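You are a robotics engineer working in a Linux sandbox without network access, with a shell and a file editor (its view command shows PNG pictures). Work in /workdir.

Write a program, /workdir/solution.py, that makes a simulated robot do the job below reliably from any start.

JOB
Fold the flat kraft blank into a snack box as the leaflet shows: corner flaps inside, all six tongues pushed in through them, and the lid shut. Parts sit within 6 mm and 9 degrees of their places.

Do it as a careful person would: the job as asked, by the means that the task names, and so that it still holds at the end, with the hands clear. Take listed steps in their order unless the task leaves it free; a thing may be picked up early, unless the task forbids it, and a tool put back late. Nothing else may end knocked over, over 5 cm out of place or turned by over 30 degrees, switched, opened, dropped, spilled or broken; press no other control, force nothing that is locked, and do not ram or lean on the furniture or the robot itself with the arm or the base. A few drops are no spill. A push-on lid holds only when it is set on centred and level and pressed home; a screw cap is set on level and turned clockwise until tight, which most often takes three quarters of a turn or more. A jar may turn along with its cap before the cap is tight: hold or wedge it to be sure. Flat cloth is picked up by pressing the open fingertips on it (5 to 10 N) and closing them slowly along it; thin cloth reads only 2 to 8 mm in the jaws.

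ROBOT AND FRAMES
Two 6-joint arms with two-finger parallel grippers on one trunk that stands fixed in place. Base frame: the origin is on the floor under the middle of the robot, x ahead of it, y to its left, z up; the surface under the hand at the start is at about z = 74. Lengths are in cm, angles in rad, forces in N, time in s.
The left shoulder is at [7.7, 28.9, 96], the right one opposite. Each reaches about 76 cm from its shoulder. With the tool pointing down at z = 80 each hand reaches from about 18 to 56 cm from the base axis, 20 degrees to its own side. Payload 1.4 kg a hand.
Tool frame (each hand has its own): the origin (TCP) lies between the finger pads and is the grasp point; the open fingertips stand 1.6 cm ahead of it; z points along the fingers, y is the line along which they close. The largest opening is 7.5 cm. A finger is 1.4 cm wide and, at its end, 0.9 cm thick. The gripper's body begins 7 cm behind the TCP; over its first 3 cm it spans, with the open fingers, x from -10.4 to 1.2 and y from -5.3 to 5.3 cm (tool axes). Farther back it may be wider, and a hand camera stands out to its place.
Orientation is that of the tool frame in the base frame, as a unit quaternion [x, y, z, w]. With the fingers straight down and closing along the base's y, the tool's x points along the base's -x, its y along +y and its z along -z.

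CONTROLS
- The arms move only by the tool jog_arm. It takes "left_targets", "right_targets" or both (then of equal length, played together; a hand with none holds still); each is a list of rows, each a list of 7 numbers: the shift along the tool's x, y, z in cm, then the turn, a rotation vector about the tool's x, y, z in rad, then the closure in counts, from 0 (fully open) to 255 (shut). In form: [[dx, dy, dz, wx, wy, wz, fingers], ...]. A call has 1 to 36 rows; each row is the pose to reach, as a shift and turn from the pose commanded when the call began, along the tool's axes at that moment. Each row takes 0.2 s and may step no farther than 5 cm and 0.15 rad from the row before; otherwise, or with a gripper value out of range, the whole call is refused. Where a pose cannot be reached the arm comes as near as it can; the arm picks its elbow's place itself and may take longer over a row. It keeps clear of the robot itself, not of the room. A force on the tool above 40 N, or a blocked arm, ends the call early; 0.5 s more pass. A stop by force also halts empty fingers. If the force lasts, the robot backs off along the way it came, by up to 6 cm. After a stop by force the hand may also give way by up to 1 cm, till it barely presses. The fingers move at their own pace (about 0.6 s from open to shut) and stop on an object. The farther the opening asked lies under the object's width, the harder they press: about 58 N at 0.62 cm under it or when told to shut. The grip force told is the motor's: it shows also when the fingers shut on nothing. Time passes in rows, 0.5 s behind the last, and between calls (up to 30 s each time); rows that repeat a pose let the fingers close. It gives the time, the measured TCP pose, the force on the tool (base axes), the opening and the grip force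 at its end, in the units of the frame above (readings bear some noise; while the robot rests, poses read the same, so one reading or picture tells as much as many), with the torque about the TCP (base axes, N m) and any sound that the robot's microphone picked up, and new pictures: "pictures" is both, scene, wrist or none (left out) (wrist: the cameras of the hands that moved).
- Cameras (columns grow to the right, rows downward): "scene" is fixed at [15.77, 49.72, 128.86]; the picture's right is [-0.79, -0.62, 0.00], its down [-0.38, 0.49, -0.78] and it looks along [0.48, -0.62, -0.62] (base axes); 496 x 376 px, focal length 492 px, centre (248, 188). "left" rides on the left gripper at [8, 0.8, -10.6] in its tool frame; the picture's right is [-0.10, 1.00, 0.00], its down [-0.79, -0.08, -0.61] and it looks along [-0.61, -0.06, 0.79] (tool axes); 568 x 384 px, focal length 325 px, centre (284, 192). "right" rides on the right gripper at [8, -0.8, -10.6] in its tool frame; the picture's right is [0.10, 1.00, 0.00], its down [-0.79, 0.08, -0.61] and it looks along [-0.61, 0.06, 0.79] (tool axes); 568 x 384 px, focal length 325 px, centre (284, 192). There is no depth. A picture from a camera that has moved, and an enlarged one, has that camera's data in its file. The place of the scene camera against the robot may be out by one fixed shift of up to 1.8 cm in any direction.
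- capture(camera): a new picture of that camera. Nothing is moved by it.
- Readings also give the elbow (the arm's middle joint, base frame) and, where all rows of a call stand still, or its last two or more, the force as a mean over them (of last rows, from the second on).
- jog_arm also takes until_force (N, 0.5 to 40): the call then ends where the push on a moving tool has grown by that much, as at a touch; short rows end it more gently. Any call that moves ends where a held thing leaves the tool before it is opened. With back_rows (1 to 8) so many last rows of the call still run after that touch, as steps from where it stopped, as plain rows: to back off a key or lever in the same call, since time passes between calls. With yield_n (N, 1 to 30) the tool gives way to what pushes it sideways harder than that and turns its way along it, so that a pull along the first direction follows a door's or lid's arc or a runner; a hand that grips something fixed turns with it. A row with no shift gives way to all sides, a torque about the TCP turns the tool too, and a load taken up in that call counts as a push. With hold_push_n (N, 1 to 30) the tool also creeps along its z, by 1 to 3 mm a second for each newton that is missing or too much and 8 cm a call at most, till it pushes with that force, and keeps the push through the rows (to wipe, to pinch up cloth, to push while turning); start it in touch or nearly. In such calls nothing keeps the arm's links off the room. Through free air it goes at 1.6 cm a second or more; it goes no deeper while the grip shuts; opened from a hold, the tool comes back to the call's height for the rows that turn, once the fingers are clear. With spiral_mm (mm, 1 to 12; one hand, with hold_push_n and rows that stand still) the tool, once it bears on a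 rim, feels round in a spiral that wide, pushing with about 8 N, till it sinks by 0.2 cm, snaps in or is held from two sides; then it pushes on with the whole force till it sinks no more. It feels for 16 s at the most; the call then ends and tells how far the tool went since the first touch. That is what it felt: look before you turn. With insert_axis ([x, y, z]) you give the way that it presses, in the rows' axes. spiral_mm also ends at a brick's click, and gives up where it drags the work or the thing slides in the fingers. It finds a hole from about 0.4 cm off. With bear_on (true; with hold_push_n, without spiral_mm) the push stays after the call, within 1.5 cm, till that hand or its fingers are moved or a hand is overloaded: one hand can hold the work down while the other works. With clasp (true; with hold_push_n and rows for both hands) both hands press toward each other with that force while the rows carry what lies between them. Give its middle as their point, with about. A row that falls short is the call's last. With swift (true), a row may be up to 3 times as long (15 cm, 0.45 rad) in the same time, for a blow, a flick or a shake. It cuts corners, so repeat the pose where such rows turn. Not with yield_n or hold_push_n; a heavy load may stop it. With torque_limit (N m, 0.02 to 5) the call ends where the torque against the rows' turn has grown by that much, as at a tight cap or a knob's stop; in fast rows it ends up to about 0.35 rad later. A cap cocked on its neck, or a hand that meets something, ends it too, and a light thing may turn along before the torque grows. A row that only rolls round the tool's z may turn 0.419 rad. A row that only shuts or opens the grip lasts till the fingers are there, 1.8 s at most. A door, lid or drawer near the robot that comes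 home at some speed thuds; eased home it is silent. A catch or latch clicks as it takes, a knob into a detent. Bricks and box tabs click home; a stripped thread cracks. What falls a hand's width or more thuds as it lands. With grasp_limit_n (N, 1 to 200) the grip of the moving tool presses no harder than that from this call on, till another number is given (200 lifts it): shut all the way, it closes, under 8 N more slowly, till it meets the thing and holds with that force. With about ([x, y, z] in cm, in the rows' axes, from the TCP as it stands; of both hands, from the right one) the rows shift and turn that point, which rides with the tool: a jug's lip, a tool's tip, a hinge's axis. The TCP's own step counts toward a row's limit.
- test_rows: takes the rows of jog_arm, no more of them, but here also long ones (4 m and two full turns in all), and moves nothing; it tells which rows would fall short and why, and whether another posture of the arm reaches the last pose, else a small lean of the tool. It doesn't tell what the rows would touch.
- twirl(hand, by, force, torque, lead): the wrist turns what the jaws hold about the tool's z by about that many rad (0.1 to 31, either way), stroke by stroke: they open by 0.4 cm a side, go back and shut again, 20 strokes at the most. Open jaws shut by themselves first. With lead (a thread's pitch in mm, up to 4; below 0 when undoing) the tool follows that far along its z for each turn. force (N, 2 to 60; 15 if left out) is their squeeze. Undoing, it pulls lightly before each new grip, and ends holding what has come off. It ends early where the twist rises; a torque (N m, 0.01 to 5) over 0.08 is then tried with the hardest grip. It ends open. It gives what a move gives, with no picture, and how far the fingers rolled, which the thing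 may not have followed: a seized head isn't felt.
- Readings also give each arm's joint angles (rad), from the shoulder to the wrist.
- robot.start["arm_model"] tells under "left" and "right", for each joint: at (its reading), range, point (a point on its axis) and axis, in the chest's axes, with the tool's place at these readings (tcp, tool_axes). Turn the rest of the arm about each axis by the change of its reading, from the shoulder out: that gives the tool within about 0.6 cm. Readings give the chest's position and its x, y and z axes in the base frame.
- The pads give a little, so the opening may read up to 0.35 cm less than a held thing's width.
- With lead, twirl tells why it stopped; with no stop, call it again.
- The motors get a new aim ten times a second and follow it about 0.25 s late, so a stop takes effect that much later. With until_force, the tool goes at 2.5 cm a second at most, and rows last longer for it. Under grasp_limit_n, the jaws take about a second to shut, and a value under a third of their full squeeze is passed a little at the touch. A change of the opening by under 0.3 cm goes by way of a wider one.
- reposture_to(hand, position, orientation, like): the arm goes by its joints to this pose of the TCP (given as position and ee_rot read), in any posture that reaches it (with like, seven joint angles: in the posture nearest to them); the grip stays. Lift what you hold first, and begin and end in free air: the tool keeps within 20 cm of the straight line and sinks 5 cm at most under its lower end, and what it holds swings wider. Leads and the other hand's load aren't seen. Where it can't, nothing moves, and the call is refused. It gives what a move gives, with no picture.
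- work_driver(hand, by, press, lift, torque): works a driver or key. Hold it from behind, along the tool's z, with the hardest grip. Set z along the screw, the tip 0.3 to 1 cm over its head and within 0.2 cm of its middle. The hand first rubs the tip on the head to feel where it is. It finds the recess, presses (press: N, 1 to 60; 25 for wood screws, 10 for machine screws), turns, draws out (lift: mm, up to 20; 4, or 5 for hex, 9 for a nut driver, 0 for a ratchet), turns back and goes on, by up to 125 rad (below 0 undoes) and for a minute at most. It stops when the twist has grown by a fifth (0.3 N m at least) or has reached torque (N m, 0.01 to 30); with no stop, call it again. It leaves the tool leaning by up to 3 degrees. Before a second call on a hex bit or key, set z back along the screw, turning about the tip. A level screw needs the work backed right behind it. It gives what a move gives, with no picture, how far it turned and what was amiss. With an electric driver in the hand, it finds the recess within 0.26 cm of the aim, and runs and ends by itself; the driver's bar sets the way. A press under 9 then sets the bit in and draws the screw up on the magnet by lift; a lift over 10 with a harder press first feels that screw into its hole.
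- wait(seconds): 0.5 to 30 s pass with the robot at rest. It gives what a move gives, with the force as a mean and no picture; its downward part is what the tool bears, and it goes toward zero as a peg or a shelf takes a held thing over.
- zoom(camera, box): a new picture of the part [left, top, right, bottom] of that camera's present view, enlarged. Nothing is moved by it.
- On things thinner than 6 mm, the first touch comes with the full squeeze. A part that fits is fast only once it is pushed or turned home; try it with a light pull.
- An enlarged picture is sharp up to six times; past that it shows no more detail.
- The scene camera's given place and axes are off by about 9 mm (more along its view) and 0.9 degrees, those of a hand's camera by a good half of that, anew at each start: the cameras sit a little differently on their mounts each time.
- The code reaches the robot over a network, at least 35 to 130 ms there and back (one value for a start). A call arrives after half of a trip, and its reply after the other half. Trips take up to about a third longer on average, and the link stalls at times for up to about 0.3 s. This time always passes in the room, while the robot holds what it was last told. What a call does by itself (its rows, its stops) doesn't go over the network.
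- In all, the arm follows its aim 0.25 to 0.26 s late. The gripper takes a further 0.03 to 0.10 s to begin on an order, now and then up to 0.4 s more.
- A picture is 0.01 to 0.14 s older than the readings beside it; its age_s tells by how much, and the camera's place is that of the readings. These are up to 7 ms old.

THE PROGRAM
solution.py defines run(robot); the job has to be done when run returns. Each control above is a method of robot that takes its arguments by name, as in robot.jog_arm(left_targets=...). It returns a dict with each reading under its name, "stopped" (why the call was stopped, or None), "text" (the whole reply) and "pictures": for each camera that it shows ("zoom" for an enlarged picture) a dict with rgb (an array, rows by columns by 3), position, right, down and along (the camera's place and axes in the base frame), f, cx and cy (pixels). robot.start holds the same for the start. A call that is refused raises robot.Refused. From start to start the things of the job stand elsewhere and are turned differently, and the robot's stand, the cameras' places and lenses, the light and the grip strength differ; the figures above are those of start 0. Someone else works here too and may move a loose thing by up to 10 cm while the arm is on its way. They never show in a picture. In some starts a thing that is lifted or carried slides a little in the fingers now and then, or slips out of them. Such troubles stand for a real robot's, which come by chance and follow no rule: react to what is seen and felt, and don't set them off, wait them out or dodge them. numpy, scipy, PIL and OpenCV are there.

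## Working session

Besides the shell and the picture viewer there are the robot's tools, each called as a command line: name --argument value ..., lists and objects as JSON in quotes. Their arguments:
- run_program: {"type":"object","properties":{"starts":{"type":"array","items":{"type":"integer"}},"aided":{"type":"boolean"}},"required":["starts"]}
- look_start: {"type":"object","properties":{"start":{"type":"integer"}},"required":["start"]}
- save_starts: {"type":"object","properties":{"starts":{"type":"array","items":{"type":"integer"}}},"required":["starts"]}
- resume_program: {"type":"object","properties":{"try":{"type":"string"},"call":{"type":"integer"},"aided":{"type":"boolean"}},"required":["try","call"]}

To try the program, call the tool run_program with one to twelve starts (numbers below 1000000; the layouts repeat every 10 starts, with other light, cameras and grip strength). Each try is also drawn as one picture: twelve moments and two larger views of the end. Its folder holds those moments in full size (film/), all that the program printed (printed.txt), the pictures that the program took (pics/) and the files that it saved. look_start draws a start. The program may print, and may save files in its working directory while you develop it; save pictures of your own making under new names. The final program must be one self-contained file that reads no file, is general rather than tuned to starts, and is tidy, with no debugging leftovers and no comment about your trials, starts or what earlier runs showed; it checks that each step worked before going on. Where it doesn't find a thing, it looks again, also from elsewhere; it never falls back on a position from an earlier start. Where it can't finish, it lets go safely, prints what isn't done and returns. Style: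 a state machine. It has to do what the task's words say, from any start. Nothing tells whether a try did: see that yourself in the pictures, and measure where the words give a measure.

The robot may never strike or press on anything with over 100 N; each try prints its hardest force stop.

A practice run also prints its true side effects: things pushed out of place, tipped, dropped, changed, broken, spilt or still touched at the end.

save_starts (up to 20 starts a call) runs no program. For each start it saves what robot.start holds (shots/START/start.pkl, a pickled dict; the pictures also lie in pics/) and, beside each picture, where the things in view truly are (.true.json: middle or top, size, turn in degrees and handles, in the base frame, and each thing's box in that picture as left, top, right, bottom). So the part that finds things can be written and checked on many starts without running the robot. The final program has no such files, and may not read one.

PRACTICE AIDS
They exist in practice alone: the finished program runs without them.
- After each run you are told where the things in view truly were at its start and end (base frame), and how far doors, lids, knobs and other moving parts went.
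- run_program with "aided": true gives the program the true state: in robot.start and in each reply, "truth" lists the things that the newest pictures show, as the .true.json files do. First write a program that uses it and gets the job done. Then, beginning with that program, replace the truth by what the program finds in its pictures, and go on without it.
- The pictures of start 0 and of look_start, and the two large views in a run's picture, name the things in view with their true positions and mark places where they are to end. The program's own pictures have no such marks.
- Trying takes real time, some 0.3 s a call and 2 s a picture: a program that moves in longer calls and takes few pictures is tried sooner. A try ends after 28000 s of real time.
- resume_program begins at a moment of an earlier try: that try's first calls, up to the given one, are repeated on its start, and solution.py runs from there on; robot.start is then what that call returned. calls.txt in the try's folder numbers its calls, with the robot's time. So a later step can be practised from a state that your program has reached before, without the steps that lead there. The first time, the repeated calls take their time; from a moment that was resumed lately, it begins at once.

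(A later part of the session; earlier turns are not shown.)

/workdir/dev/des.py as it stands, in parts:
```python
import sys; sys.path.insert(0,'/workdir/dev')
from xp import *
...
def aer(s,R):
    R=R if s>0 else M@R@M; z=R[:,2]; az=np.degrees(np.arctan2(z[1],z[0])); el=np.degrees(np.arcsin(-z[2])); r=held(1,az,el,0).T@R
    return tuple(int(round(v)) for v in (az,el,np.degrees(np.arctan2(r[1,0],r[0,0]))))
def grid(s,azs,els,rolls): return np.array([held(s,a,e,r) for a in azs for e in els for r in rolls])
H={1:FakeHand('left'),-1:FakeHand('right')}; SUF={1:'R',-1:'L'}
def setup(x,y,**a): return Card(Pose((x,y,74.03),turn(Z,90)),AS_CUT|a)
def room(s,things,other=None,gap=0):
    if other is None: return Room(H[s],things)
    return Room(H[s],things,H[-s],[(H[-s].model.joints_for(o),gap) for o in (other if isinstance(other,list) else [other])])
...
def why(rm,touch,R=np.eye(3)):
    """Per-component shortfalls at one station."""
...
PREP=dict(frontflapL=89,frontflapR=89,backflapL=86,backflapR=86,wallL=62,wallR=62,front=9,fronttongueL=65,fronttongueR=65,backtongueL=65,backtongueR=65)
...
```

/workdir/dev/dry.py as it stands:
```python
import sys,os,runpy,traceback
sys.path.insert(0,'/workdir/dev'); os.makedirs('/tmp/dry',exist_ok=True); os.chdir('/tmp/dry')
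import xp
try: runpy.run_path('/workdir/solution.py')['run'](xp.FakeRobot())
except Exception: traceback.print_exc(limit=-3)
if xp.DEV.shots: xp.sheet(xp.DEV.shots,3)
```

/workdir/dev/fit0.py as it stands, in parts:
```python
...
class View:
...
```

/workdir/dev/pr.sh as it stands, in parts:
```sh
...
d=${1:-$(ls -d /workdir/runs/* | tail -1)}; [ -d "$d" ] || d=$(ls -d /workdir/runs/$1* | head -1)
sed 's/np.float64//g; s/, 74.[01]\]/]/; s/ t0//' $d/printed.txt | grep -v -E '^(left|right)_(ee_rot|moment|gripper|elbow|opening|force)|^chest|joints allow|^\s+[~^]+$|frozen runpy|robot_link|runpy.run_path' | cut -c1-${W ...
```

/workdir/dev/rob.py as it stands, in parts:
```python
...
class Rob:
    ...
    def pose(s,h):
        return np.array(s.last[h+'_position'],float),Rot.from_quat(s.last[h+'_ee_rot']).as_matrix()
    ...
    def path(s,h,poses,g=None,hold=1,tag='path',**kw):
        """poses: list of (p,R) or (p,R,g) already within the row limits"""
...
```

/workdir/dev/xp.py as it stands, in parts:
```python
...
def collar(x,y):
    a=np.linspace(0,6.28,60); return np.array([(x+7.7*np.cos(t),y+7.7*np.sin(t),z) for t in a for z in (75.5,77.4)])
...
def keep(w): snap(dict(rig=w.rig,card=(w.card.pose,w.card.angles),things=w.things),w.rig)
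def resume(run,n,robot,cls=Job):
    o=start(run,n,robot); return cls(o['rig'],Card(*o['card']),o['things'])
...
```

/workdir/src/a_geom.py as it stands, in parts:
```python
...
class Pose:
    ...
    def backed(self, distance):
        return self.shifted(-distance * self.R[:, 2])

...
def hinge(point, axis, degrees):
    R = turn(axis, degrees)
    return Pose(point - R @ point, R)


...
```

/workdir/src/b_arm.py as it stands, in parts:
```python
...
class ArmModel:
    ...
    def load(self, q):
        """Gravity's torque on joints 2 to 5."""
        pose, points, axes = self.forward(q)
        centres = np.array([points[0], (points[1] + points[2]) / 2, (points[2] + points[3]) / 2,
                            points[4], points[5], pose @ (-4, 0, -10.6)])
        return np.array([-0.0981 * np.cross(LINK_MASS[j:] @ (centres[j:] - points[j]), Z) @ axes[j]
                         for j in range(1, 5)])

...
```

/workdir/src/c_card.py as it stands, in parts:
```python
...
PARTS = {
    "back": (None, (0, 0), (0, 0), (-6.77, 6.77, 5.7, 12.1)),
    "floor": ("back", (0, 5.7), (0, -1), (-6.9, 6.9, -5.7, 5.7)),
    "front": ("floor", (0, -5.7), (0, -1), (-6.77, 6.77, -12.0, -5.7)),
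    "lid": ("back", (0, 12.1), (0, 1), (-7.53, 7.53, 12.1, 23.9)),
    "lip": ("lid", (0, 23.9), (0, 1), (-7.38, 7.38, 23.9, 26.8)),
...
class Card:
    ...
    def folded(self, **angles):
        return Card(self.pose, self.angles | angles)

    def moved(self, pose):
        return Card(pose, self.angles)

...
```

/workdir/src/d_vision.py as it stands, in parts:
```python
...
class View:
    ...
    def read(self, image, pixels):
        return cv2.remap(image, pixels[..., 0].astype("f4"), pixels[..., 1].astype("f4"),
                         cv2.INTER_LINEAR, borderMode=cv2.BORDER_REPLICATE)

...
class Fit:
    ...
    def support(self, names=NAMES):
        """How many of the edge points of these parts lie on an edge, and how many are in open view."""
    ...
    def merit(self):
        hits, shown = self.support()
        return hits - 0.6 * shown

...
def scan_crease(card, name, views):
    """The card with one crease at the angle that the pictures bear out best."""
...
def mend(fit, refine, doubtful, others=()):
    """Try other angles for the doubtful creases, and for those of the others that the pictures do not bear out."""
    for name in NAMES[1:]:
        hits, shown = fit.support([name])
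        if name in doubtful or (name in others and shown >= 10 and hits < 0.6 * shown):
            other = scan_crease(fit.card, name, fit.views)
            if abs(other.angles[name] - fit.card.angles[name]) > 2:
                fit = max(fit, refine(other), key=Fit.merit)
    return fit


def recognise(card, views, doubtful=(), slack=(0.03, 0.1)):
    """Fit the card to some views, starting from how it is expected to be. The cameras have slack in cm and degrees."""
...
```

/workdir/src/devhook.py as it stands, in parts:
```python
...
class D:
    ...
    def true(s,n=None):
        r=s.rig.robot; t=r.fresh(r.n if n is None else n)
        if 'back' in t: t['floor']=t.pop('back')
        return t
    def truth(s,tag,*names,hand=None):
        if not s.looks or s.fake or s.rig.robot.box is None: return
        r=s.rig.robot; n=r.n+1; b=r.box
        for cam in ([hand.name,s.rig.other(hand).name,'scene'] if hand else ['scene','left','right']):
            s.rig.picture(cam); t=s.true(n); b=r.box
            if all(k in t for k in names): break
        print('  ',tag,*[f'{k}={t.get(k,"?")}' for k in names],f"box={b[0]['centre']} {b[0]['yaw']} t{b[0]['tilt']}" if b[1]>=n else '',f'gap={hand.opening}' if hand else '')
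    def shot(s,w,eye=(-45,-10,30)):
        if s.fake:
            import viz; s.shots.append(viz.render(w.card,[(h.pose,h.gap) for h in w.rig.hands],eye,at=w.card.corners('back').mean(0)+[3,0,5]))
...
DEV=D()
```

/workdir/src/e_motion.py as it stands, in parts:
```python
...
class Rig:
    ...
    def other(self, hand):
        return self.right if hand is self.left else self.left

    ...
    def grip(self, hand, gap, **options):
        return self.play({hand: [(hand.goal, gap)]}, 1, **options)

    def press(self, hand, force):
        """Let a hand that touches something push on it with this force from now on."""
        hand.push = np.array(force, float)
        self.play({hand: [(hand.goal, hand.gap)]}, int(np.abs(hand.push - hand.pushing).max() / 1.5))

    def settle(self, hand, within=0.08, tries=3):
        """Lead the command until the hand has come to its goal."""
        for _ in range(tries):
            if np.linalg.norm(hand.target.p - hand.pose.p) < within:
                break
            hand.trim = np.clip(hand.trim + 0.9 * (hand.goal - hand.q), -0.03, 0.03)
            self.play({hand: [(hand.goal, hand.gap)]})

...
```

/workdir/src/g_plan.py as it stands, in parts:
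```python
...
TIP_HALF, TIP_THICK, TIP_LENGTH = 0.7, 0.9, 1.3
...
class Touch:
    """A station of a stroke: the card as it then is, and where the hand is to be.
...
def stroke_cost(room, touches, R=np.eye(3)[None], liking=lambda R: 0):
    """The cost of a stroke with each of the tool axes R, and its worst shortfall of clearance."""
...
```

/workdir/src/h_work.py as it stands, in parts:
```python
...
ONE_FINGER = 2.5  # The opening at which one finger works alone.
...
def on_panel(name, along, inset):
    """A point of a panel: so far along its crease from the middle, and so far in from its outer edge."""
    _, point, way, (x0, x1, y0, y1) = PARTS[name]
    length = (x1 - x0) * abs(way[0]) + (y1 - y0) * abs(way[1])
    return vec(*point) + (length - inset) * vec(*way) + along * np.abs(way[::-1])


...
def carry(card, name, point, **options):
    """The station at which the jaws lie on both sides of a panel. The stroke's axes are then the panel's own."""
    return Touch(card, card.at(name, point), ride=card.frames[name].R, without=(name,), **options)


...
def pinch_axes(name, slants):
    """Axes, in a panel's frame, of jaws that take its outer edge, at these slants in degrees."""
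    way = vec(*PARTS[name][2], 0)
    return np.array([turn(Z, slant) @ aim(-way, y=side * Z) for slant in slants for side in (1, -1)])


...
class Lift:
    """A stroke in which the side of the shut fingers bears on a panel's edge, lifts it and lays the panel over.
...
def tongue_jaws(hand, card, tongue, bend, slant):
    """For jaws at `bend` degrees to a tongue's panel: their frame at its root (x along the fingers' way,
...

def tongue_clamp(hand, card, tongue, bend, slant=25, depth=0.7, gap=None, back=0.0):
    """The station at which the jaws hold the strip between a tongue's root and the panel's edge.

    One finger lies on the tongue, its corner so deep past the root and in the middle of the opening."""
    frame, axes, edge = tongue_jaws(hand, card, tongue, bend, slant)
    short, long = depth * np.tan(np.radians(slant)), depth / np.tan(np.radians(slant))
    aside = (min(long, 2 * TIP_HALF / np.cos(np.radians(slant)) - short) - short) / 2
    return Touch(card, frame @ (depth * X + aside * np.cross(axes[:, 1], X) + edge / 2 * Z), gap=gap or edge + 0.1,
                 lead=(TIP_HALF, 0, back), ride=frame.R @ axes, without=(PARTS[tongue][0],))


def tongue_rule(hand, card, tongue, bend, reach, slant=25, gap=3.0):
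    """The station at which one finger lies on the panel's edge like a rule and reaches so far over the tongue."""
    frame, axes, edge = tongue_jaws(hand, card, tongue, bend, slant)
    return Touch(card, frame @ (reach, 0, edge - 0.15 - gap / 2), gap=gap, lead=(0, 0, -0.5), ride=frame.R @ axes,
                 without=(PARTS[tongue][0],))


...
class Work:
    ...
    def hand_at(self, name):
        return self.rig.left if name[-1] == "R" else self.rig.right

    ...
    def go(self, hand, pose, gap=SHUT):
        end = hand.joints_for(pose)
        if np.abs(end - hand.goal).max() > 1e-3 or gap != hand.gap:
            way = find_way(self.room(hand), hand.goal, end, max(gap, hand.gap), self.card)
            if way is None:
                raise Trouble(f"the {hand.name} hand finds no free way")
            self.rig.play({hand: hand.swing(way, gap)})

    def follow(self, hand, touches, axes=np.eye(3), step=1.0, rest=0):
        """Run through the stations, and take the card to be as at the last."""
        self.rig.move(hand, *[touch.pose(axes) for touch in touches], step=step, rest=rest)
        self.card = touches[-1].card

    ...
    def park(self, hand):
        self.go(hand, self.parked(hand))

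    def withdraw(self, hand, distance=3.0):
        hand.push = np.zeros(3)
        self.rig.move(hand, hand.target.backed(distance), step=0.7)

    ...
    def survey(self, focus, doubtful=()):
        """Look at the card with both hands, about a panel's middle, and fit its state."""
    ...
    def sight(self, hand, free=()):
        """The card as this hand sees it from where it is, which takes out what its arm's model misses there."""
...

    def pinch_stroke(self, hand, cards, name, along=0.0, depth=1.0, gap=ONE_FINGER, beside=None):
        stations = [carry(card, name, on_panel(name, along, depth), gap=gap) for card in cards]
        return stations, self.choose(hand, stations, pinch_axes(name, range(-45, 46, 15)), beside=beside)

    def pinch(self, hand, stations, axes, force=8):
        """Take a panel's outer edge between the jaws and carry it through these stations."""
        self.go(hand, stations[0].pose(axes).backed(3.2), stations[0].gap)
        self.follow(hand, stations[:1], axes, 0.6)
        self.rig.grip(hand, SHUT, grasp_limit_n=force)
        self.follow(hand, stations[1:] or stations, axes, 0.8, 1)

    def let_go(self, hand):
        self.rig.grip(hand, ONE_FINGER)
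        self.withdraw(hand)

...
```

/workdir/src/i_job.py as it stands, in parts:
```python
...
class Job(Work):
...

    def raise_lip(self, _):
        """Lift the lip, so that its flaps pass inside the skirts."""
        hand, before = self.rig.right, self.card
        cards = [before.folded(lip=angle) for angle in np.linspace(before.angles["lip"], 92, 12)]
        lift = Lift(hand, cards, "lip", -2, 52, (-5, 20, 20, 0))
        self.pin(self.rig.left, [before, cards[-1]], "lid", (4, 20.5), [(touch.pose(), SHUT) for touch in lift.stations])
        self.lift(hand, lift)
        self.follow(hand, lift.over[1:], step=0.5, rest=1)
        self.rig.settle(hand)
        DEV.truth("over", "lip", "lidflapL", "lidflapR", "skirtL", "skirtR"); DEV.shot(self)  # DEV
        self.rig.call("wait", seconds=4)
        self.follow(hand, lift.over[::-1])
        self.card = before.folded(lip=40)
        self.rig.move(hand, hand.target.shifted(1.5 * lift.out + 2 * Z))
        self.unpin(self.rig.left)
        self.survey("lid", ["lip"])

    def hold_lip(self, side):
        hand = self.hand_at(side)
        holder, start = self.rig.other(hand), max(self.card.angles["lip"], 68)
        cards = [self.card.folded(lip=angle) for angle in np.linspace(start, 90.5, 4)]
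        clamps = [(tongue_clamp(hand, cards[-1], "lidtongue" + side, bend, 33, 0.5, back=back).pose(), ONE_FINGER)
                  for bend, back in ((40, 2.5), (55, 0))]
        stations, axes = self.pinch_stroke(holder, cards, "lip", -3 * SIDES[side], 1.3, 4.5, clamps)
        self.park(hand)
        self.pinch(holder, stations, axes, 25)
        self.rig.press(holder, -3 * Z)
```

View /tmp/m.png

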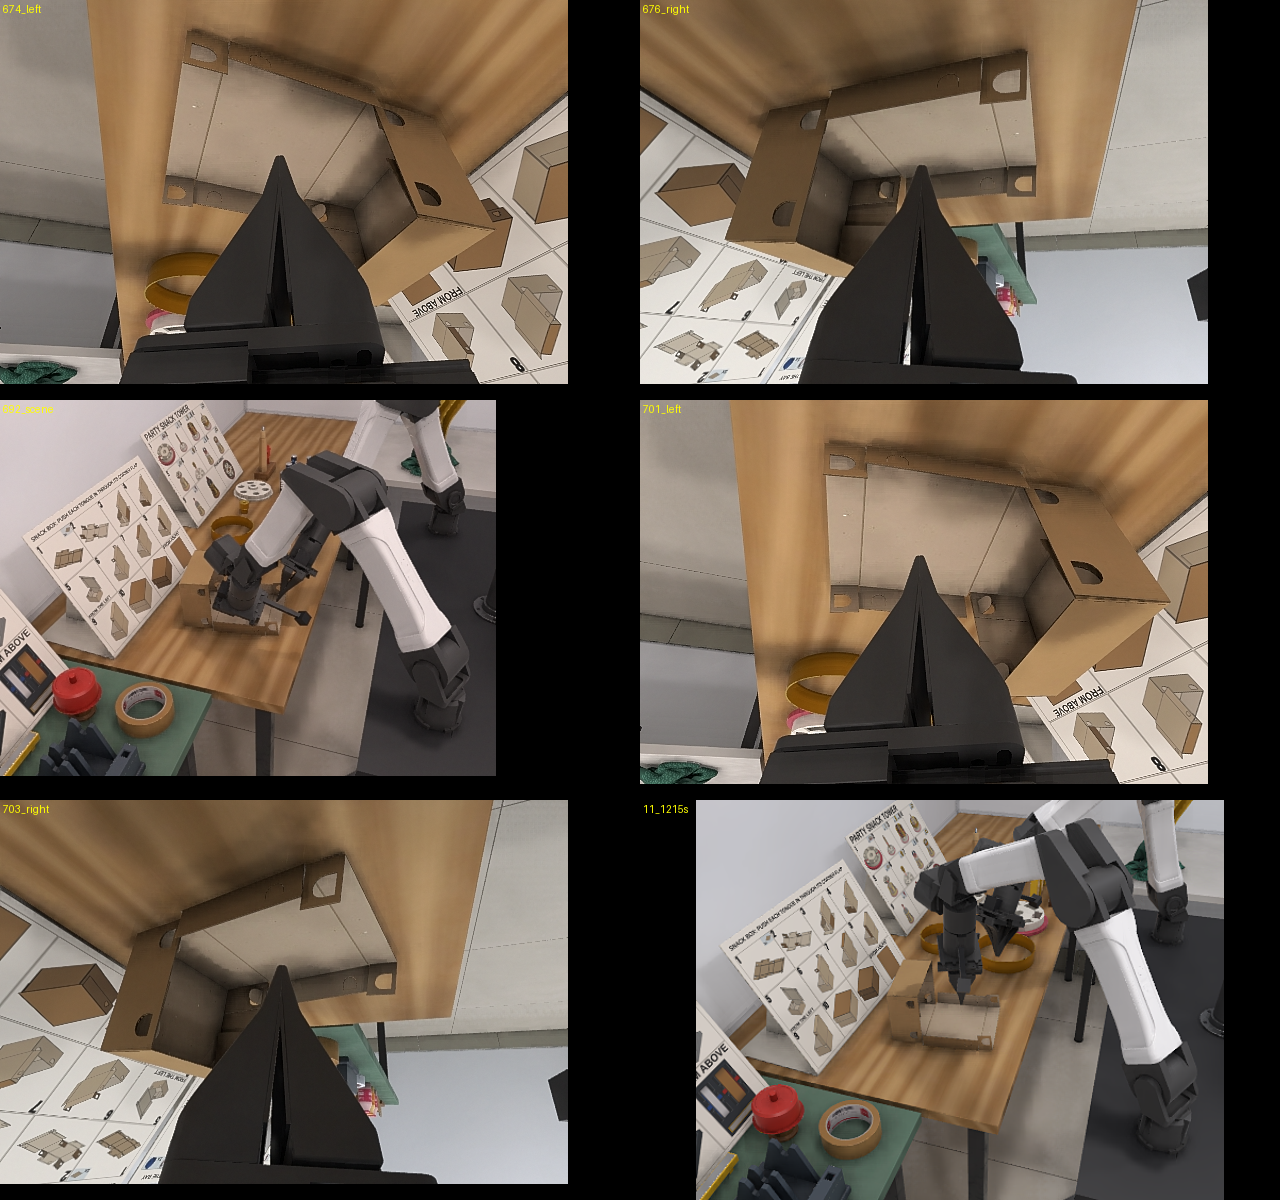

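```bash
cd /workdir; cat > /tmp/s2.py <<'E'
import sys; sys.path.insert(0,'/workdir/dev')
from des import *
BODY=PREP|dict(floor=89,front=89,wallL=90,wallR=90)
rng=np.random.default_rng(0)
for lipx,y in ((39,0),):
    c=setup(lipx+23.9,y,**BODY|dict(lidflapL=92,lidflapR=92,skirtL=88,skirtR=88,lip=6)); th=collar(43.5,y-30)
    cards=[c.folded(lip=a) for a in np.linspace(6,92,12)]
    s=-1; ims=[]
    for along,dip,lean in ((-2,52,20),(0,50,20),(2,50,30),(0,44,30),(3,60,35)):
        L=Lift(H[s],cards,'lip',along,dip,(-5,lean,lean,0))
        cc,w=stroke_cost(room(s,th),L.stations)
        rm=room(-s,th,[t.pose() for t in L.stations])
        print(along,dip,lean,cc,w)
        for gap in (0,2.5,4):
          out=[]
          for pt in product((1.5,2.5,3.5,4.5),(16,17.5,19,20.5)):
            ch=grid(-s,range(-110,-19,10),(40,46,52,58,66),(0,)) if gap else grid(-s,range(-105,1,15),(35,45,55,65,75),range(-120,121,30))
            st=[Touch(k,k.at('lid',pt,.03),Z,gap) for k in (cards[0],cards[-1])]
            c2,w2=stroke_cost(rm,st,ch); i=np.argmin(c2)
            out.append((round(w2[i],2),pt,aer(-s,ch[i])))
          print('   ',gap,*[str(o).replace('np.float64','') for o in sorted(out)[:3]])
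E
time python3 /tmp/s2.py
```

```text
-2 52 20 [-0.03] [-0.1]
    0 ((0.34), (3.5, 20.5), (-60, 55, -60)) ((0.66), (2.5, 17.5), (-45, 45, -60)) ((0.68), (4.5, 17.5), (-45, 55, -60))
    2.5 ((0.85), (4.5, 17.5), (-90, 46, 0)) ((1.12), (4.5, 19), (-110, 46, 0)) ((1.26), (4.5, 20.5), (-110, 46, 0))
    4 ((0.91), (4.5, 19), (-110, 46, 0)) ((1.12), (4.5, 20.5), (-110, 46, 0)) ((1.28), (4.5, 17.5), (-80, 46, 0))
0 50 20 [-0.17] [-0.55]
    0 ((0.89), (3.5, 19), (-60, 45, -60)) ((0.89), (3.5, 20.5), (-60, 45, -60)) ((0.94), (3.5, 17.5), (-45, 45, -60))
    2.5 ((1.39), (4.5, 19), (-100, 46, 0)) ((1.43), (4.5, 17.5), (-100, 46, 0)) ((1.47), (4.5, 20.5), (-100, 46, 0))
    4 ((1.39), (4.5, 19), (-100, 46, 0)) ((1.47), (4.5, 17.5), (-90, 46, 0)) ((1.58), (4.5, 20.5), (-100, 46, 0))
2 50 30 [-0.17] [-0.55]
    0 ((1.09), (3.5, 16), (-60, 35, -60)) ((1.09), (3.5, 17.5), (-60, 35, -60)) ((1.09), (3.5, 19), (-75, 35, -60))
    2.5 ((1.68), (4.5, 17.5), (-100, 40, 0)) ((1.68), (4.5, 19), (-110, 40, 0)) ((1.9), (4.5, 16), (-90, 40, 0))
    4 ((1.68), (4.5, 17.5), (-100, 40, 0)) ((1.68), (4.5, 19), (-110, 40, 0)) ((1.9), (4.5, 16), (-90, 40, 0))
0 44 30 [2.83] [0.86]
    0 ((0.63), (3.5, 20.5), (-60, 55, -60)) ((0.68), (4.5, 17.5), (-45, 55, -60)) ((0.7), (3.5, 19), (-60, 45, -30))
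    2.5 ((0.85), (4.5, 17.5), (-90, 46, 0)) ((1.2), (4.5, 19), (-110, 46, 0)) ((1.21), (3.5, 17.5), (-90, 46, 0))
    4 ((1.12), (4.5, 20.5), (-110, 46, 0)) ((1.2), (4.5, 19), (-110, 46, 0)) ((1.21), (3.5, 17.5), (-90, 46, 0))
3 60 35 [-0.2] [-0.68]
    0 ((1.12), (4.5, 16), (-75, 35, -90)) ((1.12), (4.5, 17.5), (-90, 35, -90)) ((1.12), (4.5, 19), (-90, 35, -90))
    2.5 ((2.53), (3.5, 16), (-80, 40, 0)) ((2.53), (4.5, 17.5), (-100, 40, 0)) ((2.56), (1.5, 16), (-80, 40, 0))
    4 ((2.53), (3.5, 16), (-80, 40, 0)) ((2.53), (4.5, 17.5), (-100, 40, 0)) ((2.56), (1.5, 16), (-80, 40, 0))
real	0m25.473s
user	0m22.011s
sys	0m3.512s
```

```bash
cd /workdir; cat > /tmp/s2.py <<'E'
import sys; sys.path.insert(0,'/workdir/dev')
from des import *
BODY=PREP|dict(floor=89,front=89,wallL=90,wallR=90)
for lipx,y in ((39,0),(39,6),(43.4,10)):
    c=setup(lipx+23.9,y,**BODY|dict(lidflapL=92,lidflapR=92,skirtL=88,skirtR=88,lip=6)); th=collar(43.5,y-30)
    def tipped(d): return c.moved(hinge(c.creases['floor'][0],c.pose.R[:,0],d)@c.pose)
    print(lipx,y)
    for s in (-1,1):
      for tilt,along in product((10,16),(2,4)):
        cards=[tipped(t).folded(lip=a) for t,a in zip(np.linspace(tilt,0,4),np.linspace(38,90.5,4))]
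        st=[carry(k,'lip',on_panel('lip',along*s,1.3),gap=g) for k,g in zip(cards,(3.5,0,0,0))]
        ch=pinch_axes('lip',range(-45,46,15)); c1,w1=stroke_cost(room(s,th),st,ch)
        out=[]
        for i in np.argsort(c1)[:4]:
            if not np.isfinite(c1[i]): continue
            rm=room(-s,th,[st[0].pose(ch[i])],3.5); sk='skirt'+SUF[-s]
            for al in (-2.5,0,2):
                s2=[carry(k,sk,on_panel(sk,al,1.3),gap=2.0) for k in (c,cards[0])]
                ch2=pinch_axes(sk,range(-45,46,15)); c2,w2=stroke_cost(rm,s2,ch2); j=c2.argmin()
                out.append((round(c1[i]+c2[j],1),round(w1[i],1),aer(s,st[0].ride@ch[i]),al,round(w2[j],1),aer(-s,s2[0].ride@ch2[j])))
        print('  ',s,tilt,along,*[str(o).replace('np.float64','') for o in sorted(out)[:2]])
E
time python3 /tmp/s2.py
```

```text
39 0
   -1 10 2 ((1.1), (-2.0), (-41, 40, 61), 2, (0.4), (-3, 60, -4)) ((1.2), (-2.0), (-41, 40, 61), -2.5, (0.5), (-2, 45, -3))
   -1 10 4 ((-0.5), (-0.9), (-41, 40, 61), -2.5, (-0.6), (-2, 45, -3)) ((-0.3), (-0.9), (-41, 40, 61), 0, (-0.2), (-2, 45, -3))
   -1 16 2 ((1.2), (-2.0), (-44, 44, 55), -2.5, (0.5), (-2, 45, -3)) ((1.3), (-2.0), (-44, 44, 55), 0, (0.5), (-3, 60, -4))
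   -1 16 4 ((-0.5), (-0.9), (-44, 44, 55), -2.5, (-0.6), (-2, 45, -3)) ((-0.3), (-0.9), (-44, 44, 55), 0, (-0.2), (-2, 45, -3))
   1 10 2 ((-0.4), (-0.7), (-56, 32, 52), -2.5, (-0.6), (-2, 45, -3)) ((-0.3), (-0.7), (-56, 32, 52), 0, (-0.2), (-2, 45, -3))
   1 10 4 ((-0.5), (-0.9), (-41, 40, 61), -2.5, (-0.6), (-2, 45, -3)) ((-0.3), (-0.9), (-41, 40, 61), 0, (-0.2), (-2, 45, -3))
   1 16 2 ((-0.4), (-0.7), (-60, 35, 46), -2.5, (-0.6), (-2, 45, -3)) ((-0.3), (-0.7), (-60, 35, 46), 0, (-0.2), (-2, 45, -3))
   1 16 4 ((-0.5), (-0.9), (-44, 44, 55), -2.5, (-0.6), (-2, 45, -3)) ((-0.3), (-0.9), (-44, 44, 55), 0, (-0.2), (-2, 45, -3))
39 6
   -1 10 2 ((-0.4), (-0.7), (-56, 32, 52), -2.5, (-0.6), (-2, 45, -3)) ((-0.2), (-0.7), (-56, 32, 52), 0, (-0.2), (-2, 45, -3))
   -1 10 4 ((-0.5), (-0.9), (-41, 40, 61), -2.5, (-0.6), (-2, 45, -3)) ((-0.3), (-0.9), (-41, 40, 61), 0, (-0.2), (-2, 45, -3))
   -1 16 2 ((-0.4), (-0.7), (-60, 35, 46), -2.5, (-0.6), (-2, 45, -3)) ((-0.2), (-0.7), (-60, 35, 46), 0, (-0.2), (-2, 45, -3))
   -1 16 4 ((-0.5), (-0.9), (-44, 44, 55), -2.5, (-0.6), (-2, 45, -3)) ((-0.3), (-0.9), (-44, 44, 55), 0, (-0.2), (-2, 45, -3))
   1 10 2 ((1.1), (-2.0), (-41, 40, 61), 2, (0.4), (-3, 60, -4)) ((1.2), (-2.0), (-41, 40, 61), -2.5, (0.5), (-2, 45, -3))
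   1 10 4 ((-0.5), (-0.9), (-41, 40, 61), -2.5, (-0.6), (-2, 45, -3)) ((-0.3), (-0.9), (-41, 40, 61), 0, (-0.2), (-2, 45, -3))
   1 16 2 ((1.2), (-2.0), (-44, 44, 55), -2.5, (0.5), (-2, 45, -3)) ((1.3), (-2.0), (-44, 44, 55), 0, (0.5), (-3, 60, -4))
   1 16 4 ((-0.5), (-0.9), (-44, 44, 55), -2.5, (-0.6), (-2, 45, -3)) ((-0.3), (-0.9), (-44, 44, 55), 0, (-0.2), (-2, 45, -3))
43.4 10
   -1 10 2 ((-0.4), (-0.6), (-56, 32, 52), -2.5, (-0.6), (-2, 45, -3)) ((-0.2), (-0.6), (-56, 32, 52), 0, (-0.2), (-2, 45, -3))
   -1 10 4 ((-0.5), (-0.9), (-41, 40, 61), -2.5, (-0.6), (-2, 45, -3)) ((-0.3), (-0.9), (-41, 40, 61), 0, (-0.2), (-2, 45, -3))
   -1 16 2 ((-0.4), (-0.6), (-60, 35, 46), -2.5, (-0.6), (-2, 45, -3)) ((-0.2), (-0.6), (-60, 35, 46), 0, (-0.2), (-2, 45, -3))
   -1 16 4 ((-0.5), (-0.9), (-44, 44, 55), -2.5, (-0.6), (-2, 45, -3)) ((-0.3), (-0.9), (-44, 44, 55), 0, (-0.2), (-2, 45, -3))
   1 10 2 ((1.1), (-2.0), (-41, 40, 61), 2, (0.4), (-3, 60, -4)) ((1.2), (-2.0), (-41, 40, 61), -2.5, (0.5), (-2, 45, -3))
   1 10 4 ((-0.5), (-0.9), (-41, 40, 61), -2.5, (-0.6), (-2, 45, -3)) ((-0.3), (-0.9), (-41, 40, 61), 0, (-0.2), (-2, 45, -3))
   1 16 2 ((1.2), (-2.0), (-44, 44, 55), -2.5, (0.5), (-2, 45, -3)) ((1.6), (-2.0), (-44, 44, 55), 0, (0.5), (-3, 60, -4))
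   1 16 4 ((-0.5), (-0.9), (-44, 44, 55), -2.5, (-0.6), (-2, 45, -3)) ((-0.3), (-0.9), (-44, 44, 55), 0, (-0.2), (-2, 45, -3))
real	0m1.879s
user	0m1.980s
sys	0m0.056s
```

```bash
cd /workdir; python3 - <<'E'
s=open('src/i_job.py').read()
s=s[:s.index("    def raise_lip")]+'''    def hold_lip(self, side):
        """Take the lip with the hand of the other side and hold it upright, its flaps inside the skirts.

        A lip that lies on the table is first brought within reach by tipping the box at a skirt."""
        rig, card, hand, skirt = self.rig, self.card, self.hand_at(side), "skirt" + side
        holder, tilt = rig.other(hand), 12 * (card.angles["lip"] < 30)
        tipped = [card.moved(hinge(card.creases["floor"][0], card.pose.R[:, 0], angle) @ card.pose)
                  for angle in np.linspace(tilt, 0, 6)]
        cards = [state.folded(lip=angle)
                 for state, angle in zip(tipped, np.linspace(min(card.angles["lip"] + 32, 90.5), 90.5, 6))]
        clamps = [(lid_clamp(hand, cards[-1], side, bend, back=back).pose(), ONE_FINGER)
                  for bend, back in ((40, 2.5), (55, 0))]
        stations, axes = self.pinch_stroke(holder, cards, "lip", -4 * SIDES[side], 1.3, 3.5, clamps)
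        self.park(holder)
        if tilt:
            beside = [(stations[0].pose(axes).backed(back), 3.5) for back in (0, 3)]
            self.pinch(hand, *self.pinch_stroke(hand, tipped[::-1], skirt, -1.5, 1.2, 2, beside), 15)
        else:
            self.park(hand)
        self.pinch(holder, stations[:1], axes, 25)
        DEV.truth("taken", "lip", "lidflapL", "lidflapR", "skirtL", "skirtR"); DEV.shot(self)  # DEV
        if tilt:
            self.let_go(hand)
        self.follow(holder, stations[1:], axes, 0.5, 1)
        rig.press(holder, -2 * Z)
'''
open('src/i_job.py','w').write(s)
s=open('src/h_work.py').read()
s=s.replace('''def tongue_rule(''','''def lid_clamp(hand, card, side, bend, **options):
    return tongue_clamp(hand, card, "lidtongue" + side, bend, 33, 0.5, **options)


def tongue_rule(''')
open('src/h_work.py','w').write(s)
E
cat > solution.py <<'E'
import sys
sys.path.insert(0,'/workdir/dev')
from xp import *
def run(robot):
    w=resume('060_start7',620,robot); DEV.verbose=DEV.fake
    w.survey('lid',[]); rig=w.rig
    w.hold_lip('R'); DEV.shot(w)
    N=("lip", "lidflapR", "skirtR", "lidtongueR")
    DEV.truth('held',"lidflapL",'skirtL',*N)
    h=w.rig.left
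    w.go(h,lid_clamp(h,w.card,'R',40,gap=ONE_FINGER,back=2.5).pose(),ONE_FINGER); w.rig.settle(h); DEV.shot(w)
    keep(w)
    seen=w.sight(h,['skirtR','lip']).folded(skirtR=90)
    w.follow(h,[lid_clamp(h,seen,'R',40)],step=.4,rest=1); rig.settle(h)
    DEV.truth('in',*N,hand=h)
    rig.grip(h,SHUT,grasp_limit_n=4); DEV.shot(w)
    DEV.truth('shut',*N,hand=h)
    rig.grip(h,ONE_FINGER)
    DEV.truth('open',*N,hand=h)
    for bend in (48,56):
        if not DEV.fake and DEV.true(rig.robot.n-3).get('lidtongueR',0)>33: break
        rig.grip(h,SHUT,grasp_limit_n=4)
        w.follow(h,[lid_clamp(h,seen,'R',bend)],step=.3,rest=5)
        DEV.truth('bent %d'%bend,*N,hand=h)
        rig.grip(h,ONE_FINGER)
        DEV.truth('open',*N,hand=h)
    w.withdraw(h,3.5); keep(w)
    DEV.truth('out',*N,hand=h)
E
python3 dev/dry.py | grep -v -E 'SNAP|-65, (78|62), 0|edge|begun|risen'
```

```text
   choose R (1, 49, 90) -0.3/-1.4
   choose L (-20, 74, -20) 7.4/2.2
```

```bash
cd /workdir; python3 - <<'E'
s=open('src/i_job.py').read()
old=s[s.index("        clamps = [(lid_clamp("):s.index("        self.pinch(holder, stations[:1]")]
new='''        beside = [(lid_clamp(hand, cards[-1], side, bend, back=back).pose(), ONE_FINGER)
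                  for bend, back in ((40, 2.5), (55, 0))]
        self.park(holder)
        if tilt:
            self.pinch(hand, *self.pinch_stroke(hand, tipped[::-1], skirt, -2, 1.2, 2, slants=(-45, 45)), 15)
            beside.append((hand.target, 2))
        else:
            self.park(hand)
        stations, axes = self.pinch_stroke(holder, cards, "lip", -4 * SIDES[side], 1.3, 3.5, beside)
'''
s=s.replace(old,new)
open('src/i_job.py','w').write(s)
s=open('src/h_work.py').read()
s=s.replace('''gap=ONE_FINGER, beside=None):
        stations = [carry''','''gap=ONE_FINGER, beside=None, slants=range(-45, 46, 15)):
        stations = [carry''').replace("pinch_axes(name, range(-45, 46, 15)), beside=beside)","pinch_axes(name, slants), beside=beside)")
open('src/h_work.py','w').write(s)
E
python3 dev/dry.py | grep -v -E 'SNAP|-65, (78|62), 0|edge|begun|risen'
```

```text
   choose L (-6, 45, -8) -0.2/-0.5
   choose R (-40, 41, 60) -0.1/-0.4
```

resume_program --try "060_start7" --call 620 --aided true

```text
start 7: the program ran to its end; ended at 1233 s after 44 calls; force stops 0; side effects: kraft lip is still touched; picture: runs/061_start7/film.png
truly, at the start (base frame, cm): kraft snack box middle [44.6, -4.2, 74.0], turned -1.0 degrees; kraft snack box left back tongue middle [33.1, 0.0, 75.0], turned to -0.0 degrees (shut 65.0, open 0.0); kraft snack box left lid skirt middle [36.1, 13.9, 74.3], turned to 12.0 degrees (shut 90.0, open 0.0); kraft snack box left back corner flap middle [36.3, 4.5, 74.0], turned to 0.0 degrees (shut 90.0, open 0.0); kraft snack box left lid tongue middle [35.9, 17.7, 74.4], turned to -0.0 degrees (shut 36.0, open 0.0); kraft snack box left front corner flap middle [34.7, -12.6, 74.7], turned to -0.0 degrees (shut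 90.0, open 0.0); kraft snack box left front tongue middle [32.9, -7.8, 75.0], turned to -0.0 degrees (shut 65.0, open 0.0); kraft snack box left lid corner flap middle [36.1, 21.2, 74.3], turned to -0.0 degrees (shut 90.0, open 0.0); kraft snack box left wall middle [34.7, -4.0, 74.7], turned to 11.9 degrees (shut 90.0, open 0.0); kraft snack box front wall middle [44.3, -13.0, 74.7], turned to 11.8 degrees (shut 90.0, open 0.0); kraft snack box lid middle [45.0, 13.7, 74.0], turned to -0.0 degrees (shut 90.0, open 0.0); kraft snack box back wall middle [44.8, 4.7, 74.0], turned to -0.0 degrees (shut 90.0, open 0.0); large gold collar middle [43.5, -30.0, 75.7], turned -90.0 degrees; kraft snack box lid lip middle [45.2, 21.0, 74.4], turned to 12.0 degrees (shut 90.0, open 0.0); kraft snack box right front corner flap middle [54.0, -13.1, 74.7], turned to -0.0 degrees (shut 90.0, open 0.0); kraft snack box right back corner flap middle [53.2, 4.0, 74.0], turned to 0.0 degrees (shut 90.0, open 0.0)
truly, at the end (base frame, cm): kraft snack box middle [58.5, -1.7, 79.7], turned 88.0 degrees; kraft snack box right lid corner flap middle [40.1, 7.9, 75.5], turned to -11.0 degrees (shut 90.0, open 0.0); kraft snack box left lid tongue middle [42.0, -9.0, 75.8], turned to -0.0 degrees (shut 36.0, open 0.0); kraft snack box lid lip middle [40.2, -1.1, 75.5], turned to 90.4 degrees (shut 90.0, open 0.0); kraft snack box left lid corner flap middle [39.4, -10.1, 75.5], turned to -14.5 degrees (shut 90.0, open 0.0); kraft snack box right lid tongue middle [42.6, 7.1, 75.6], turned to 10.7 degrees (shut 36.0, open 0.0); kraft snack box left lid skirt middle [45.8, -9.1, 75.5], turned to 79.9 degrees (shut 90.0, open 0.0); kraft snack box lid middle [46.0, -1.3, 74.0], turned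 to -0.0 degrees (shut 90.0, open 0.0); kraft snack box right lid skirt middle [46.3, 6.9, 75.3], turned to 60.9 degrees (shut 90.0, open 0.0); kraft snack box left back tongue middle [53.0, -7.8, 76.0], turned to 61.3 degrees (shut 65.0, open 0.0); kraft snack box right back tongue middle [53.4, 4.7, 76.0], turned to 61.9 degrees (shut 65.0, open 0.0); kraft snack box left front tongue middle [53.3, -7.8, 83.8], turned to 61.4 degrees (shut 65.0, open 0.0); kraft snack box left back corner flap middle [55.3, -8.4, 75.7], turned to 89.8 degrees (shut 90.0, open 0.0); kraft snack box left wall middle [55.2, -8.5, 79.8], turned to 90.2 degrees (shut 90.0, open 0.0); kraft snack box right front tongue middle [53.7, 4.6, 83.8], turned to 62.9 degrees (shut 65.0, open 0.0); kraft snack box back wall middle [55.1, -1.6, 74.1], turned to 88.2 degrees (shut 90.0, open 0.0)
truly, parts that move: kraft snack box left back tongue turns from 65 (shut) to 0 (open) degrees: -0 at the start, -0 to 61.3 on the way, 61.3 at the end; kraft snack box left lid skirt turns from 90 (shut) to 0 (open) degrees: 12 at the start, 12 to 148.7 on the way, 79.9 at the end; kraft snack box left back corner flap turns from 90 (shut) to 0 (open) degrees: 0 at the start, 0 to 90.1 on the way, 89.8 at the end; kraft snack box left lid tongue turns from 36 (shut) to 0 (open) degrees: -0 at the start, -0 to -0 on the way, -0 at the end; kraft snack box left front corner flap turns from 90 (shut) to 0 (open) degrees: -0 at the start, -0 to 90.2 on the way, 89.9 at the end; kraft snack box left front tongue turns from 65 (shut) to 0 (open) degrees: -0 at the start, -0 to 61.4 on the way, 61.4 at the end; kraft snack box left lid corner flap turns from 90 (shut) to 0 (open) degrees: -0 at the start, -15.1 to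 0.6 on the way, -14.5 at the end; kraft snack box left wall turns from 90 (shut) to 0 (open) degrees: 11.9 at the start, 11.9 to 90.4 on the way, 90.2 at the end
  SEEN 626 t=256 (1100, 1362) [63.1 -0.3] 88.6 frontflapL=85(90) lidflapL=93(1) backtongueL=65(61) lidflapR=96(5) backtongueR=65(62)
   taken lip=34.3 lidflapL=0.6 lidflapR=4.8 skirtL=87.3 skirtR=83.8 box=[59.6, -1.0, 79.5] 88.0 t75 
   held lidflapL=-15.1 skirtL=86.0 lip=90.3 lidflapR=-14.1 skirtR=81.5 lidtongueR=-0.0 box=[58.2, -0.9, 79.8] 89.0 t88 
SNAP 061_start7 call 643 
   sight (447, 602) [-0.03  0.1   0.15] 82.6 129.4
   in lip=90.3 lidflapR=-14.1 skirtR=79.3 lidtongueR=-0.0 box=[58.2, -0.9, 79.7] 89.0 t88 gap=2.55
   shut lip=90.4 lidflapR=-11.5 skirtR=54.0 lidtongueR=4.0 box=[58.3, -1.4, 79.8] 88.0 t88 gap=0.02
   open lip=90.4 lidflapR=-9.9 skirtR=54.9 lidtongueR=8.1 box=[58.3, -1.4, 79.7] 88.0 t88 gap=2.51
   bent 48 lip=90.4 lidflapR=-10.0 skirtR=46.2 lidtongueR=2.4 box=[58.4, -1.5, 79.7] 88.0 t88 gap=0.01
   open lip=90.5 lidflapR=-8.9 skirtR=48.1 lidtongueR=8.3 box=[58.4, -1.5, 79.7] 88.0 t88 gap=2.53
   bent 56 lip=90.3 lidflapR=-8.5 skirtR=38.3 lidtongueR=3.8 box=[58.5, -1.7, 79.7] 88.0 t88 gap=0.0
   open lip=90.4 lidflapR=-8.2 skirtR=42.4 lidtongueR=10.7 box=[58.5, -1.7, 79.7] 88.0 t88 gap=2.5
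SNAP 061_start7 call 663 
   out lip=90.4 lidflapR=-11.1 skirtR=60.9 lidtongueR=10.7 box=[58.5, -1.7, 79.7] 88.0 t88 gap=2.5
```

```bash
cd /workdir; cat dev/re_seen.py dev/seen.py; cat > /tmp/s3.py <<'E'
import sys; sys.path.insert(0,'/workdir/dev')
from xp import *
card,vs,t=pickle.load(open('runs/061_start7/seen_626.pkl','rb'))
views=[View(dict(rgb=r,f=f,cx=c[0]+.5,cy=c[1]+.5),p) for r,f,c,p in vs]
fit=recognise(card,views)
def refine(guess): return Fit(guess, views, (0.5, 0.5, 0.03, 0.3, 0.3, 3), dict.fromkeys(PANELS[1:], 4), np.repeat((.03,.1), 3))
print(fit.merit(),{n:fit.support([n]) for n in PANELS})
for n in ('lidflapL','lidflapR'):
    o=scan_crease(fit.card,n,fit.views); f=refine(o); print(n,o.angles[n],f.merit(),f.support([n]))
    f=refine(fit.card.folded(**{n:2})); print(n,f.card.angles[n],f.merit(),f.support([n]))
E
python3 /tmp/s3.py
```

```text
import sys; sys.path.insert(0,'/workdir/dev')
from seen import *
for path in sys.argv[1:]:
    card,views,t=loadseen(path); t0=time.time()
    fit=recognise(card,views,[n for n in PANELS[1:] if abs(t.get(n,card.angles[n])-card.angles[n])>15 or n.startswith('wall')]); c=fit.card
    print(os.path.basename(path),fit.support(),'%.1fs'%(time.time()-t0),*[f"{n}={a:.0f}({t[n]:.0f})" for n,a in c.angles.items() if abs(t.get(n,a)-a)>2.5])
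from xp import *
def loadseen(path):
    card,vs,t=pickle.load(open(path,'rb'))
    return card,[View(dict(rgb=rgb,f=f,cx=c[0]+.5,cy=c[1]+.5),P) for rgb,f,c,P in vs],t
282.80000000000007 {'back': (0, 0), 'floor': (40, 40), 'front': (73, 112), 'lid': (64, 64), 'lip': (127, 127), 'wallL': (90, 106), 'frontflapL': (33, 65), 'backflapL': (41, 61), 'skirtL': (134, 139), 'lidflapL': (64, 99), 'wallR': (117, 136), 'frontflapR': (47, 58), 'backflapR': (47, 62), 'skirtR': (106, 127), 'lidflapR': (63, 101)}
lidflapL 2 324.6 (99, 102)
lidflapL 0.938544031090943 324.6 (99, 102)
lidflapR 8 312.6 (78, 80)
lidflapR 5.41258685958868 319.0 (78, 80)
```

View /workdir/runs/061_start7/seen_626.png

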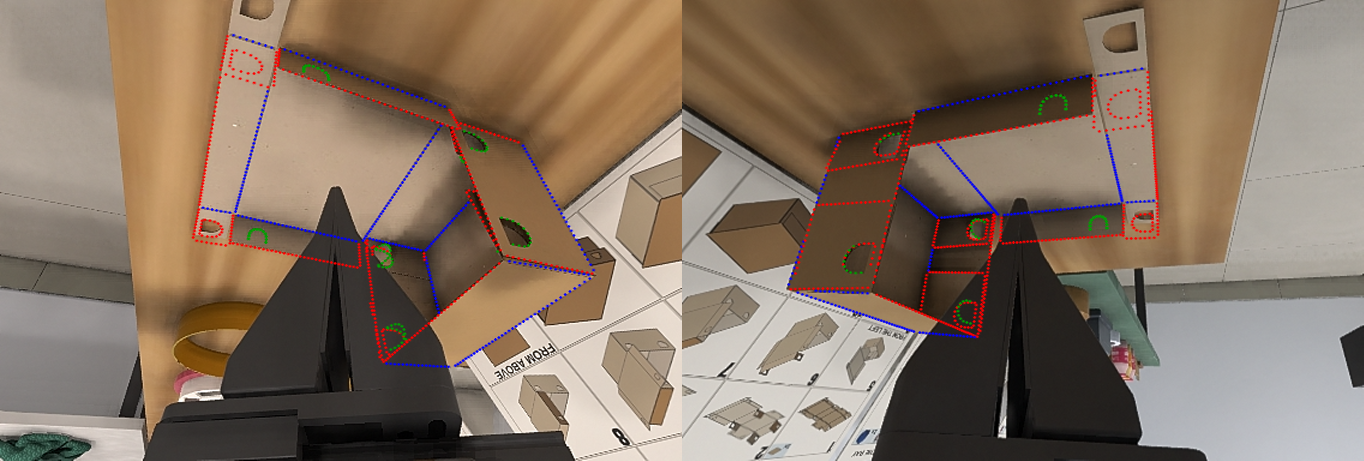

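```bash
cd /workdir; python3 - <<'E'
s=open('src/d_vision.py').read()
s=s.replace("shown >= 10 and hits < 0.6 * shown","shown >= 10 and hits < 0.8 * shown")
open('src/d_vision.py','w').write(s)
s=open('src/h_work.py').read()
old=s[s.index("def tongue_clamp("):s.index("def tongue_rule(")]
new='''def finger_corner(axes, slant, depth):
    """Where, in the frame of a tongue, a slanting finger's corner lies when it is so deep in and in the middle."""
    short, long = depth * np.tan(np.radians(slant)), depth / np.tan(np.radians(slant))
    return depth * X + (min(long, 2 * TIP_HALF / np.cos(np.radians(slant)) - short) - short) / 2 * np.cross(axes[:, 1], X)


def tongue_clamp(hand, card, tongue, bend, slant=25, depth=0.7, gap=None, back=0.0):
    """The station at which the jaws hold the strip between a tongue's root and the panel's edge."""
    frame, axes, edge = tongue_jaws(hand, card, tongue, bend, slant)
    return Touch(card, frame @ (finger_corner(axes, slant, depth) + edge / 2 * Z), gap=gap or edge + 0.1,
                 lead=(TIP_HALF, 0, back), ride=frame.R @ axes, without=(PARTS[tongue][0],))


def tongue_poke(hand, card, tongue, angle, bend, slant=30, depth=0.55, back=0.0):
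    """The station at which the lower finger of the open hand, at `bend` to the panel, holds a tongue at an angle."""
    frame, axes, _ = tongue_jaws(hand, card, tongue, bend, slant)
    point = tongue_jaws(hand, card, tongue, angle, slant)[0] @ finger_corner(axes, slant, depth)
    return Touch(card, point, gap=OPEN, lead=(TIP_HALF, hand.model.side * OPEN / 2, back), ride=frame.R @ axes,
                 without=(PARTS[tongue][0],))


'''
s=s.replace(old,new)
open('src/h_work.py','w').write(s)
E
cat > /tmp/s1.py <<'E'
import sys; sys.path.insert(0,'/workdir/dev')
from des import *
BODY=PREP|dict(floor=89,front=89,wallL=90,wallR=90)
for lipx,y in ((39,0),(39,6),(43.4,10),(41,-3)):
    c=setup(lipx+23.9,y,**BODY|dict(lidflapL=92,lidflapR=92,skirtL=88,skirtR=88,lip=90)); th=collar(43.5,y-30)
    print('lip',lipx,y)
    for s in (1,-1):
        rm=room(s,th); t='lidtongue'+SUF[s]
        for slant in (15,25,35):
            out=[]
            for bend in (64,68,72,76,80):
                st=[tongue_poke(H[s],c,t,a,bend,slant,back=b) for a,b in ((0,0),(bend,0),(0,2))]
                cc,w=stroke_cost(rm,st); out.append(f'{bend}:{cc[0]:.1f}/{w[0]:.1f}')
            print('  ',s,slant,*out, why(rm,tongue_poke(H[s],c,t,0,72,slant)))
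E
python3 /tmp/s1.py
```

```text
lip 39 0
   1 15 64:-0.2/-0.5 68:-0.1/-0.4 72:0.3/0.1 76:1.8/0.5 80:4.2/1.2 spare=0.46 j4 table=0.08 all=0.08
   1 25 64:-0.1/-0.5 68:-0.1/-0.2 72:2.7/0.8 76:8.2/2.3 80:inf/inf spare=0.25 j3 table=0.19 all=0.83
   1 35 64:3.8/1.1 68:8.5/2.4 72:inf/inf 76:inf/inf 80:inf/inf spare=-0.01 j3 table=0.36 all=3.46
   -1 15 64:-0.2/-0.5 68:-0.1/-0.4 72:1.1/0.3 76:4.4/1.3 80:5.5/1.6 spare=0.46 j4 table=0.08 all=0.08
   -1 25 64:-0.1/-0.5 68:-0.0/-0.1 72:2.7/0.8 76:8.2/2.3 80:inf/inf spare=0.25 j3 things=0.35 table=0.19 all=0.83
   -1 35 64:3.8/1.1 68:8.5/2.4 72:inf/inf 76:inf/inf 80:inf/inf spare=-0.01 j3 things=0.35 table=0.36 all=3.46
lip 39 6
   1 15 64:-0.2/-0.5 68:-0.1/-0.4 72:0.3/0.1 76:1.8/0.5 80:3.5/1.0 spare=0.33 j4 table=0.08 all=0.08
   1 25 64:-0.1/-0.5 68:-0.1/-0.2 72:0.6/0.2 76:3.3/1.0 80:inf/inf spare=0.41 j3 table=0.19 all=0.19
   1 35 64:1.0/0.3 68:5.2/1.5 72:inf/inf 76:inf/inf 80:inf/inf spare=0.05 j3 table=0.36 all=2.81
   -1 15 64:-0.2/-0.5 68:-0.1/-0.4 72:1.1/0.3 76:4.4/1.3 80:6.9/2.0 spare=0.47 j3 table=0.08 all=0.08
   -1 25 64:-0.1/-0.5 68:-0.0/-0.1 72:4.6/1.4 76:inf/inf 80:inf/inf spare=0.22 j3 things=0.35 table=0.19 all=1.18
   -1 35 64:3.8/1.1 68:8.3/2.4 72:inf/inf 76:inf/inf 80:inf/inf spare=0.02 j3 things=0.35 table=0.36 all=3.20
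lip 43.4 10
   1 15 64:-0.2/-0.5 68:-0.1/-0.4 72:0.3/0.1 76:2.0/0.5 80:3.7/1.0 spare=0.27 j4 table=0.08 all=0.08
   1 25 64:-0.1/-0.5 68:-0.1/-0.2 72:0.6/0.2 76:2.1/0.6 80:3.5/1.1 spare=0.38 j4 table=0.19 all=0.19
   1 35 64:-0.1/-0.4 68:-0.0/-0.0 72:1.2/0.4 76:5.5/1.6 80:inf/inf spare=0.32 j3 table=0.36 all=0.36
   -1 15 64:-0.2/-0.5 68:-0.1/-0.4 72:0.9/0.3 76:2.3/0.7 80:3.3/1.0 spare=0.62 j3 table=0.08 all=0.08
   -1 25 64:-0.1/-0.5 68:-0.1/-0.2 72:1.1/0.3 76:4.5/1.3 80:8.4/2.4 spare=0.39 j3 table=0.19 all=0.19
   -1 35 64:-0.1/-0.4 68:1.6/0.5 72:5.7/1.7 76:inf/inf 80:inf/inf spare=0.21 j3 things=0.27 table=0.36 all=1.21
lip 41 -3
   1 15 64:-0.2/-0.5 68:-0.1/-0.4 72:0.3/0.1 76:1.8/0.5 80:3.3/1.0 spare=0.52 j4 table=0.08 all=0.08
   1 25 64:-0.1/-0.5 68:-0.1/-0.2 72:1.3/0.4 76:6.6/1.9 80:inf/inf spare=0.30 j3 table=0.19 all=0.35
   1 35 64:1.6/0.5 68:5.9/1.7 72:inf/inf 76:inf/inf 80:inf/inf spare=0.07 j3 table=0.36 all=2.63
   -1 15 64:-0.2/-0.5 68:-0.1/-0.4 72:1.1/0.3 76:4.1/1.3 80:4.2/1.3 spare=0.39 j4 table=0.08 all=0.08
   -1 25 64:-0.1/-0.5 68:-0.1/-0.2 72:1.1/0.3 76:4.5/1.3 80:inf/inf spare=0.39 j3 things=0.19 table=0.19 all=0.19
   -1 35 64:0.1/0.0 68:4.3/1.3 72:9.0/2.6 76:inf/inf 80:inf/inf spare=0.09 j3 things=0.35 table=0.36 all=2.45
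```

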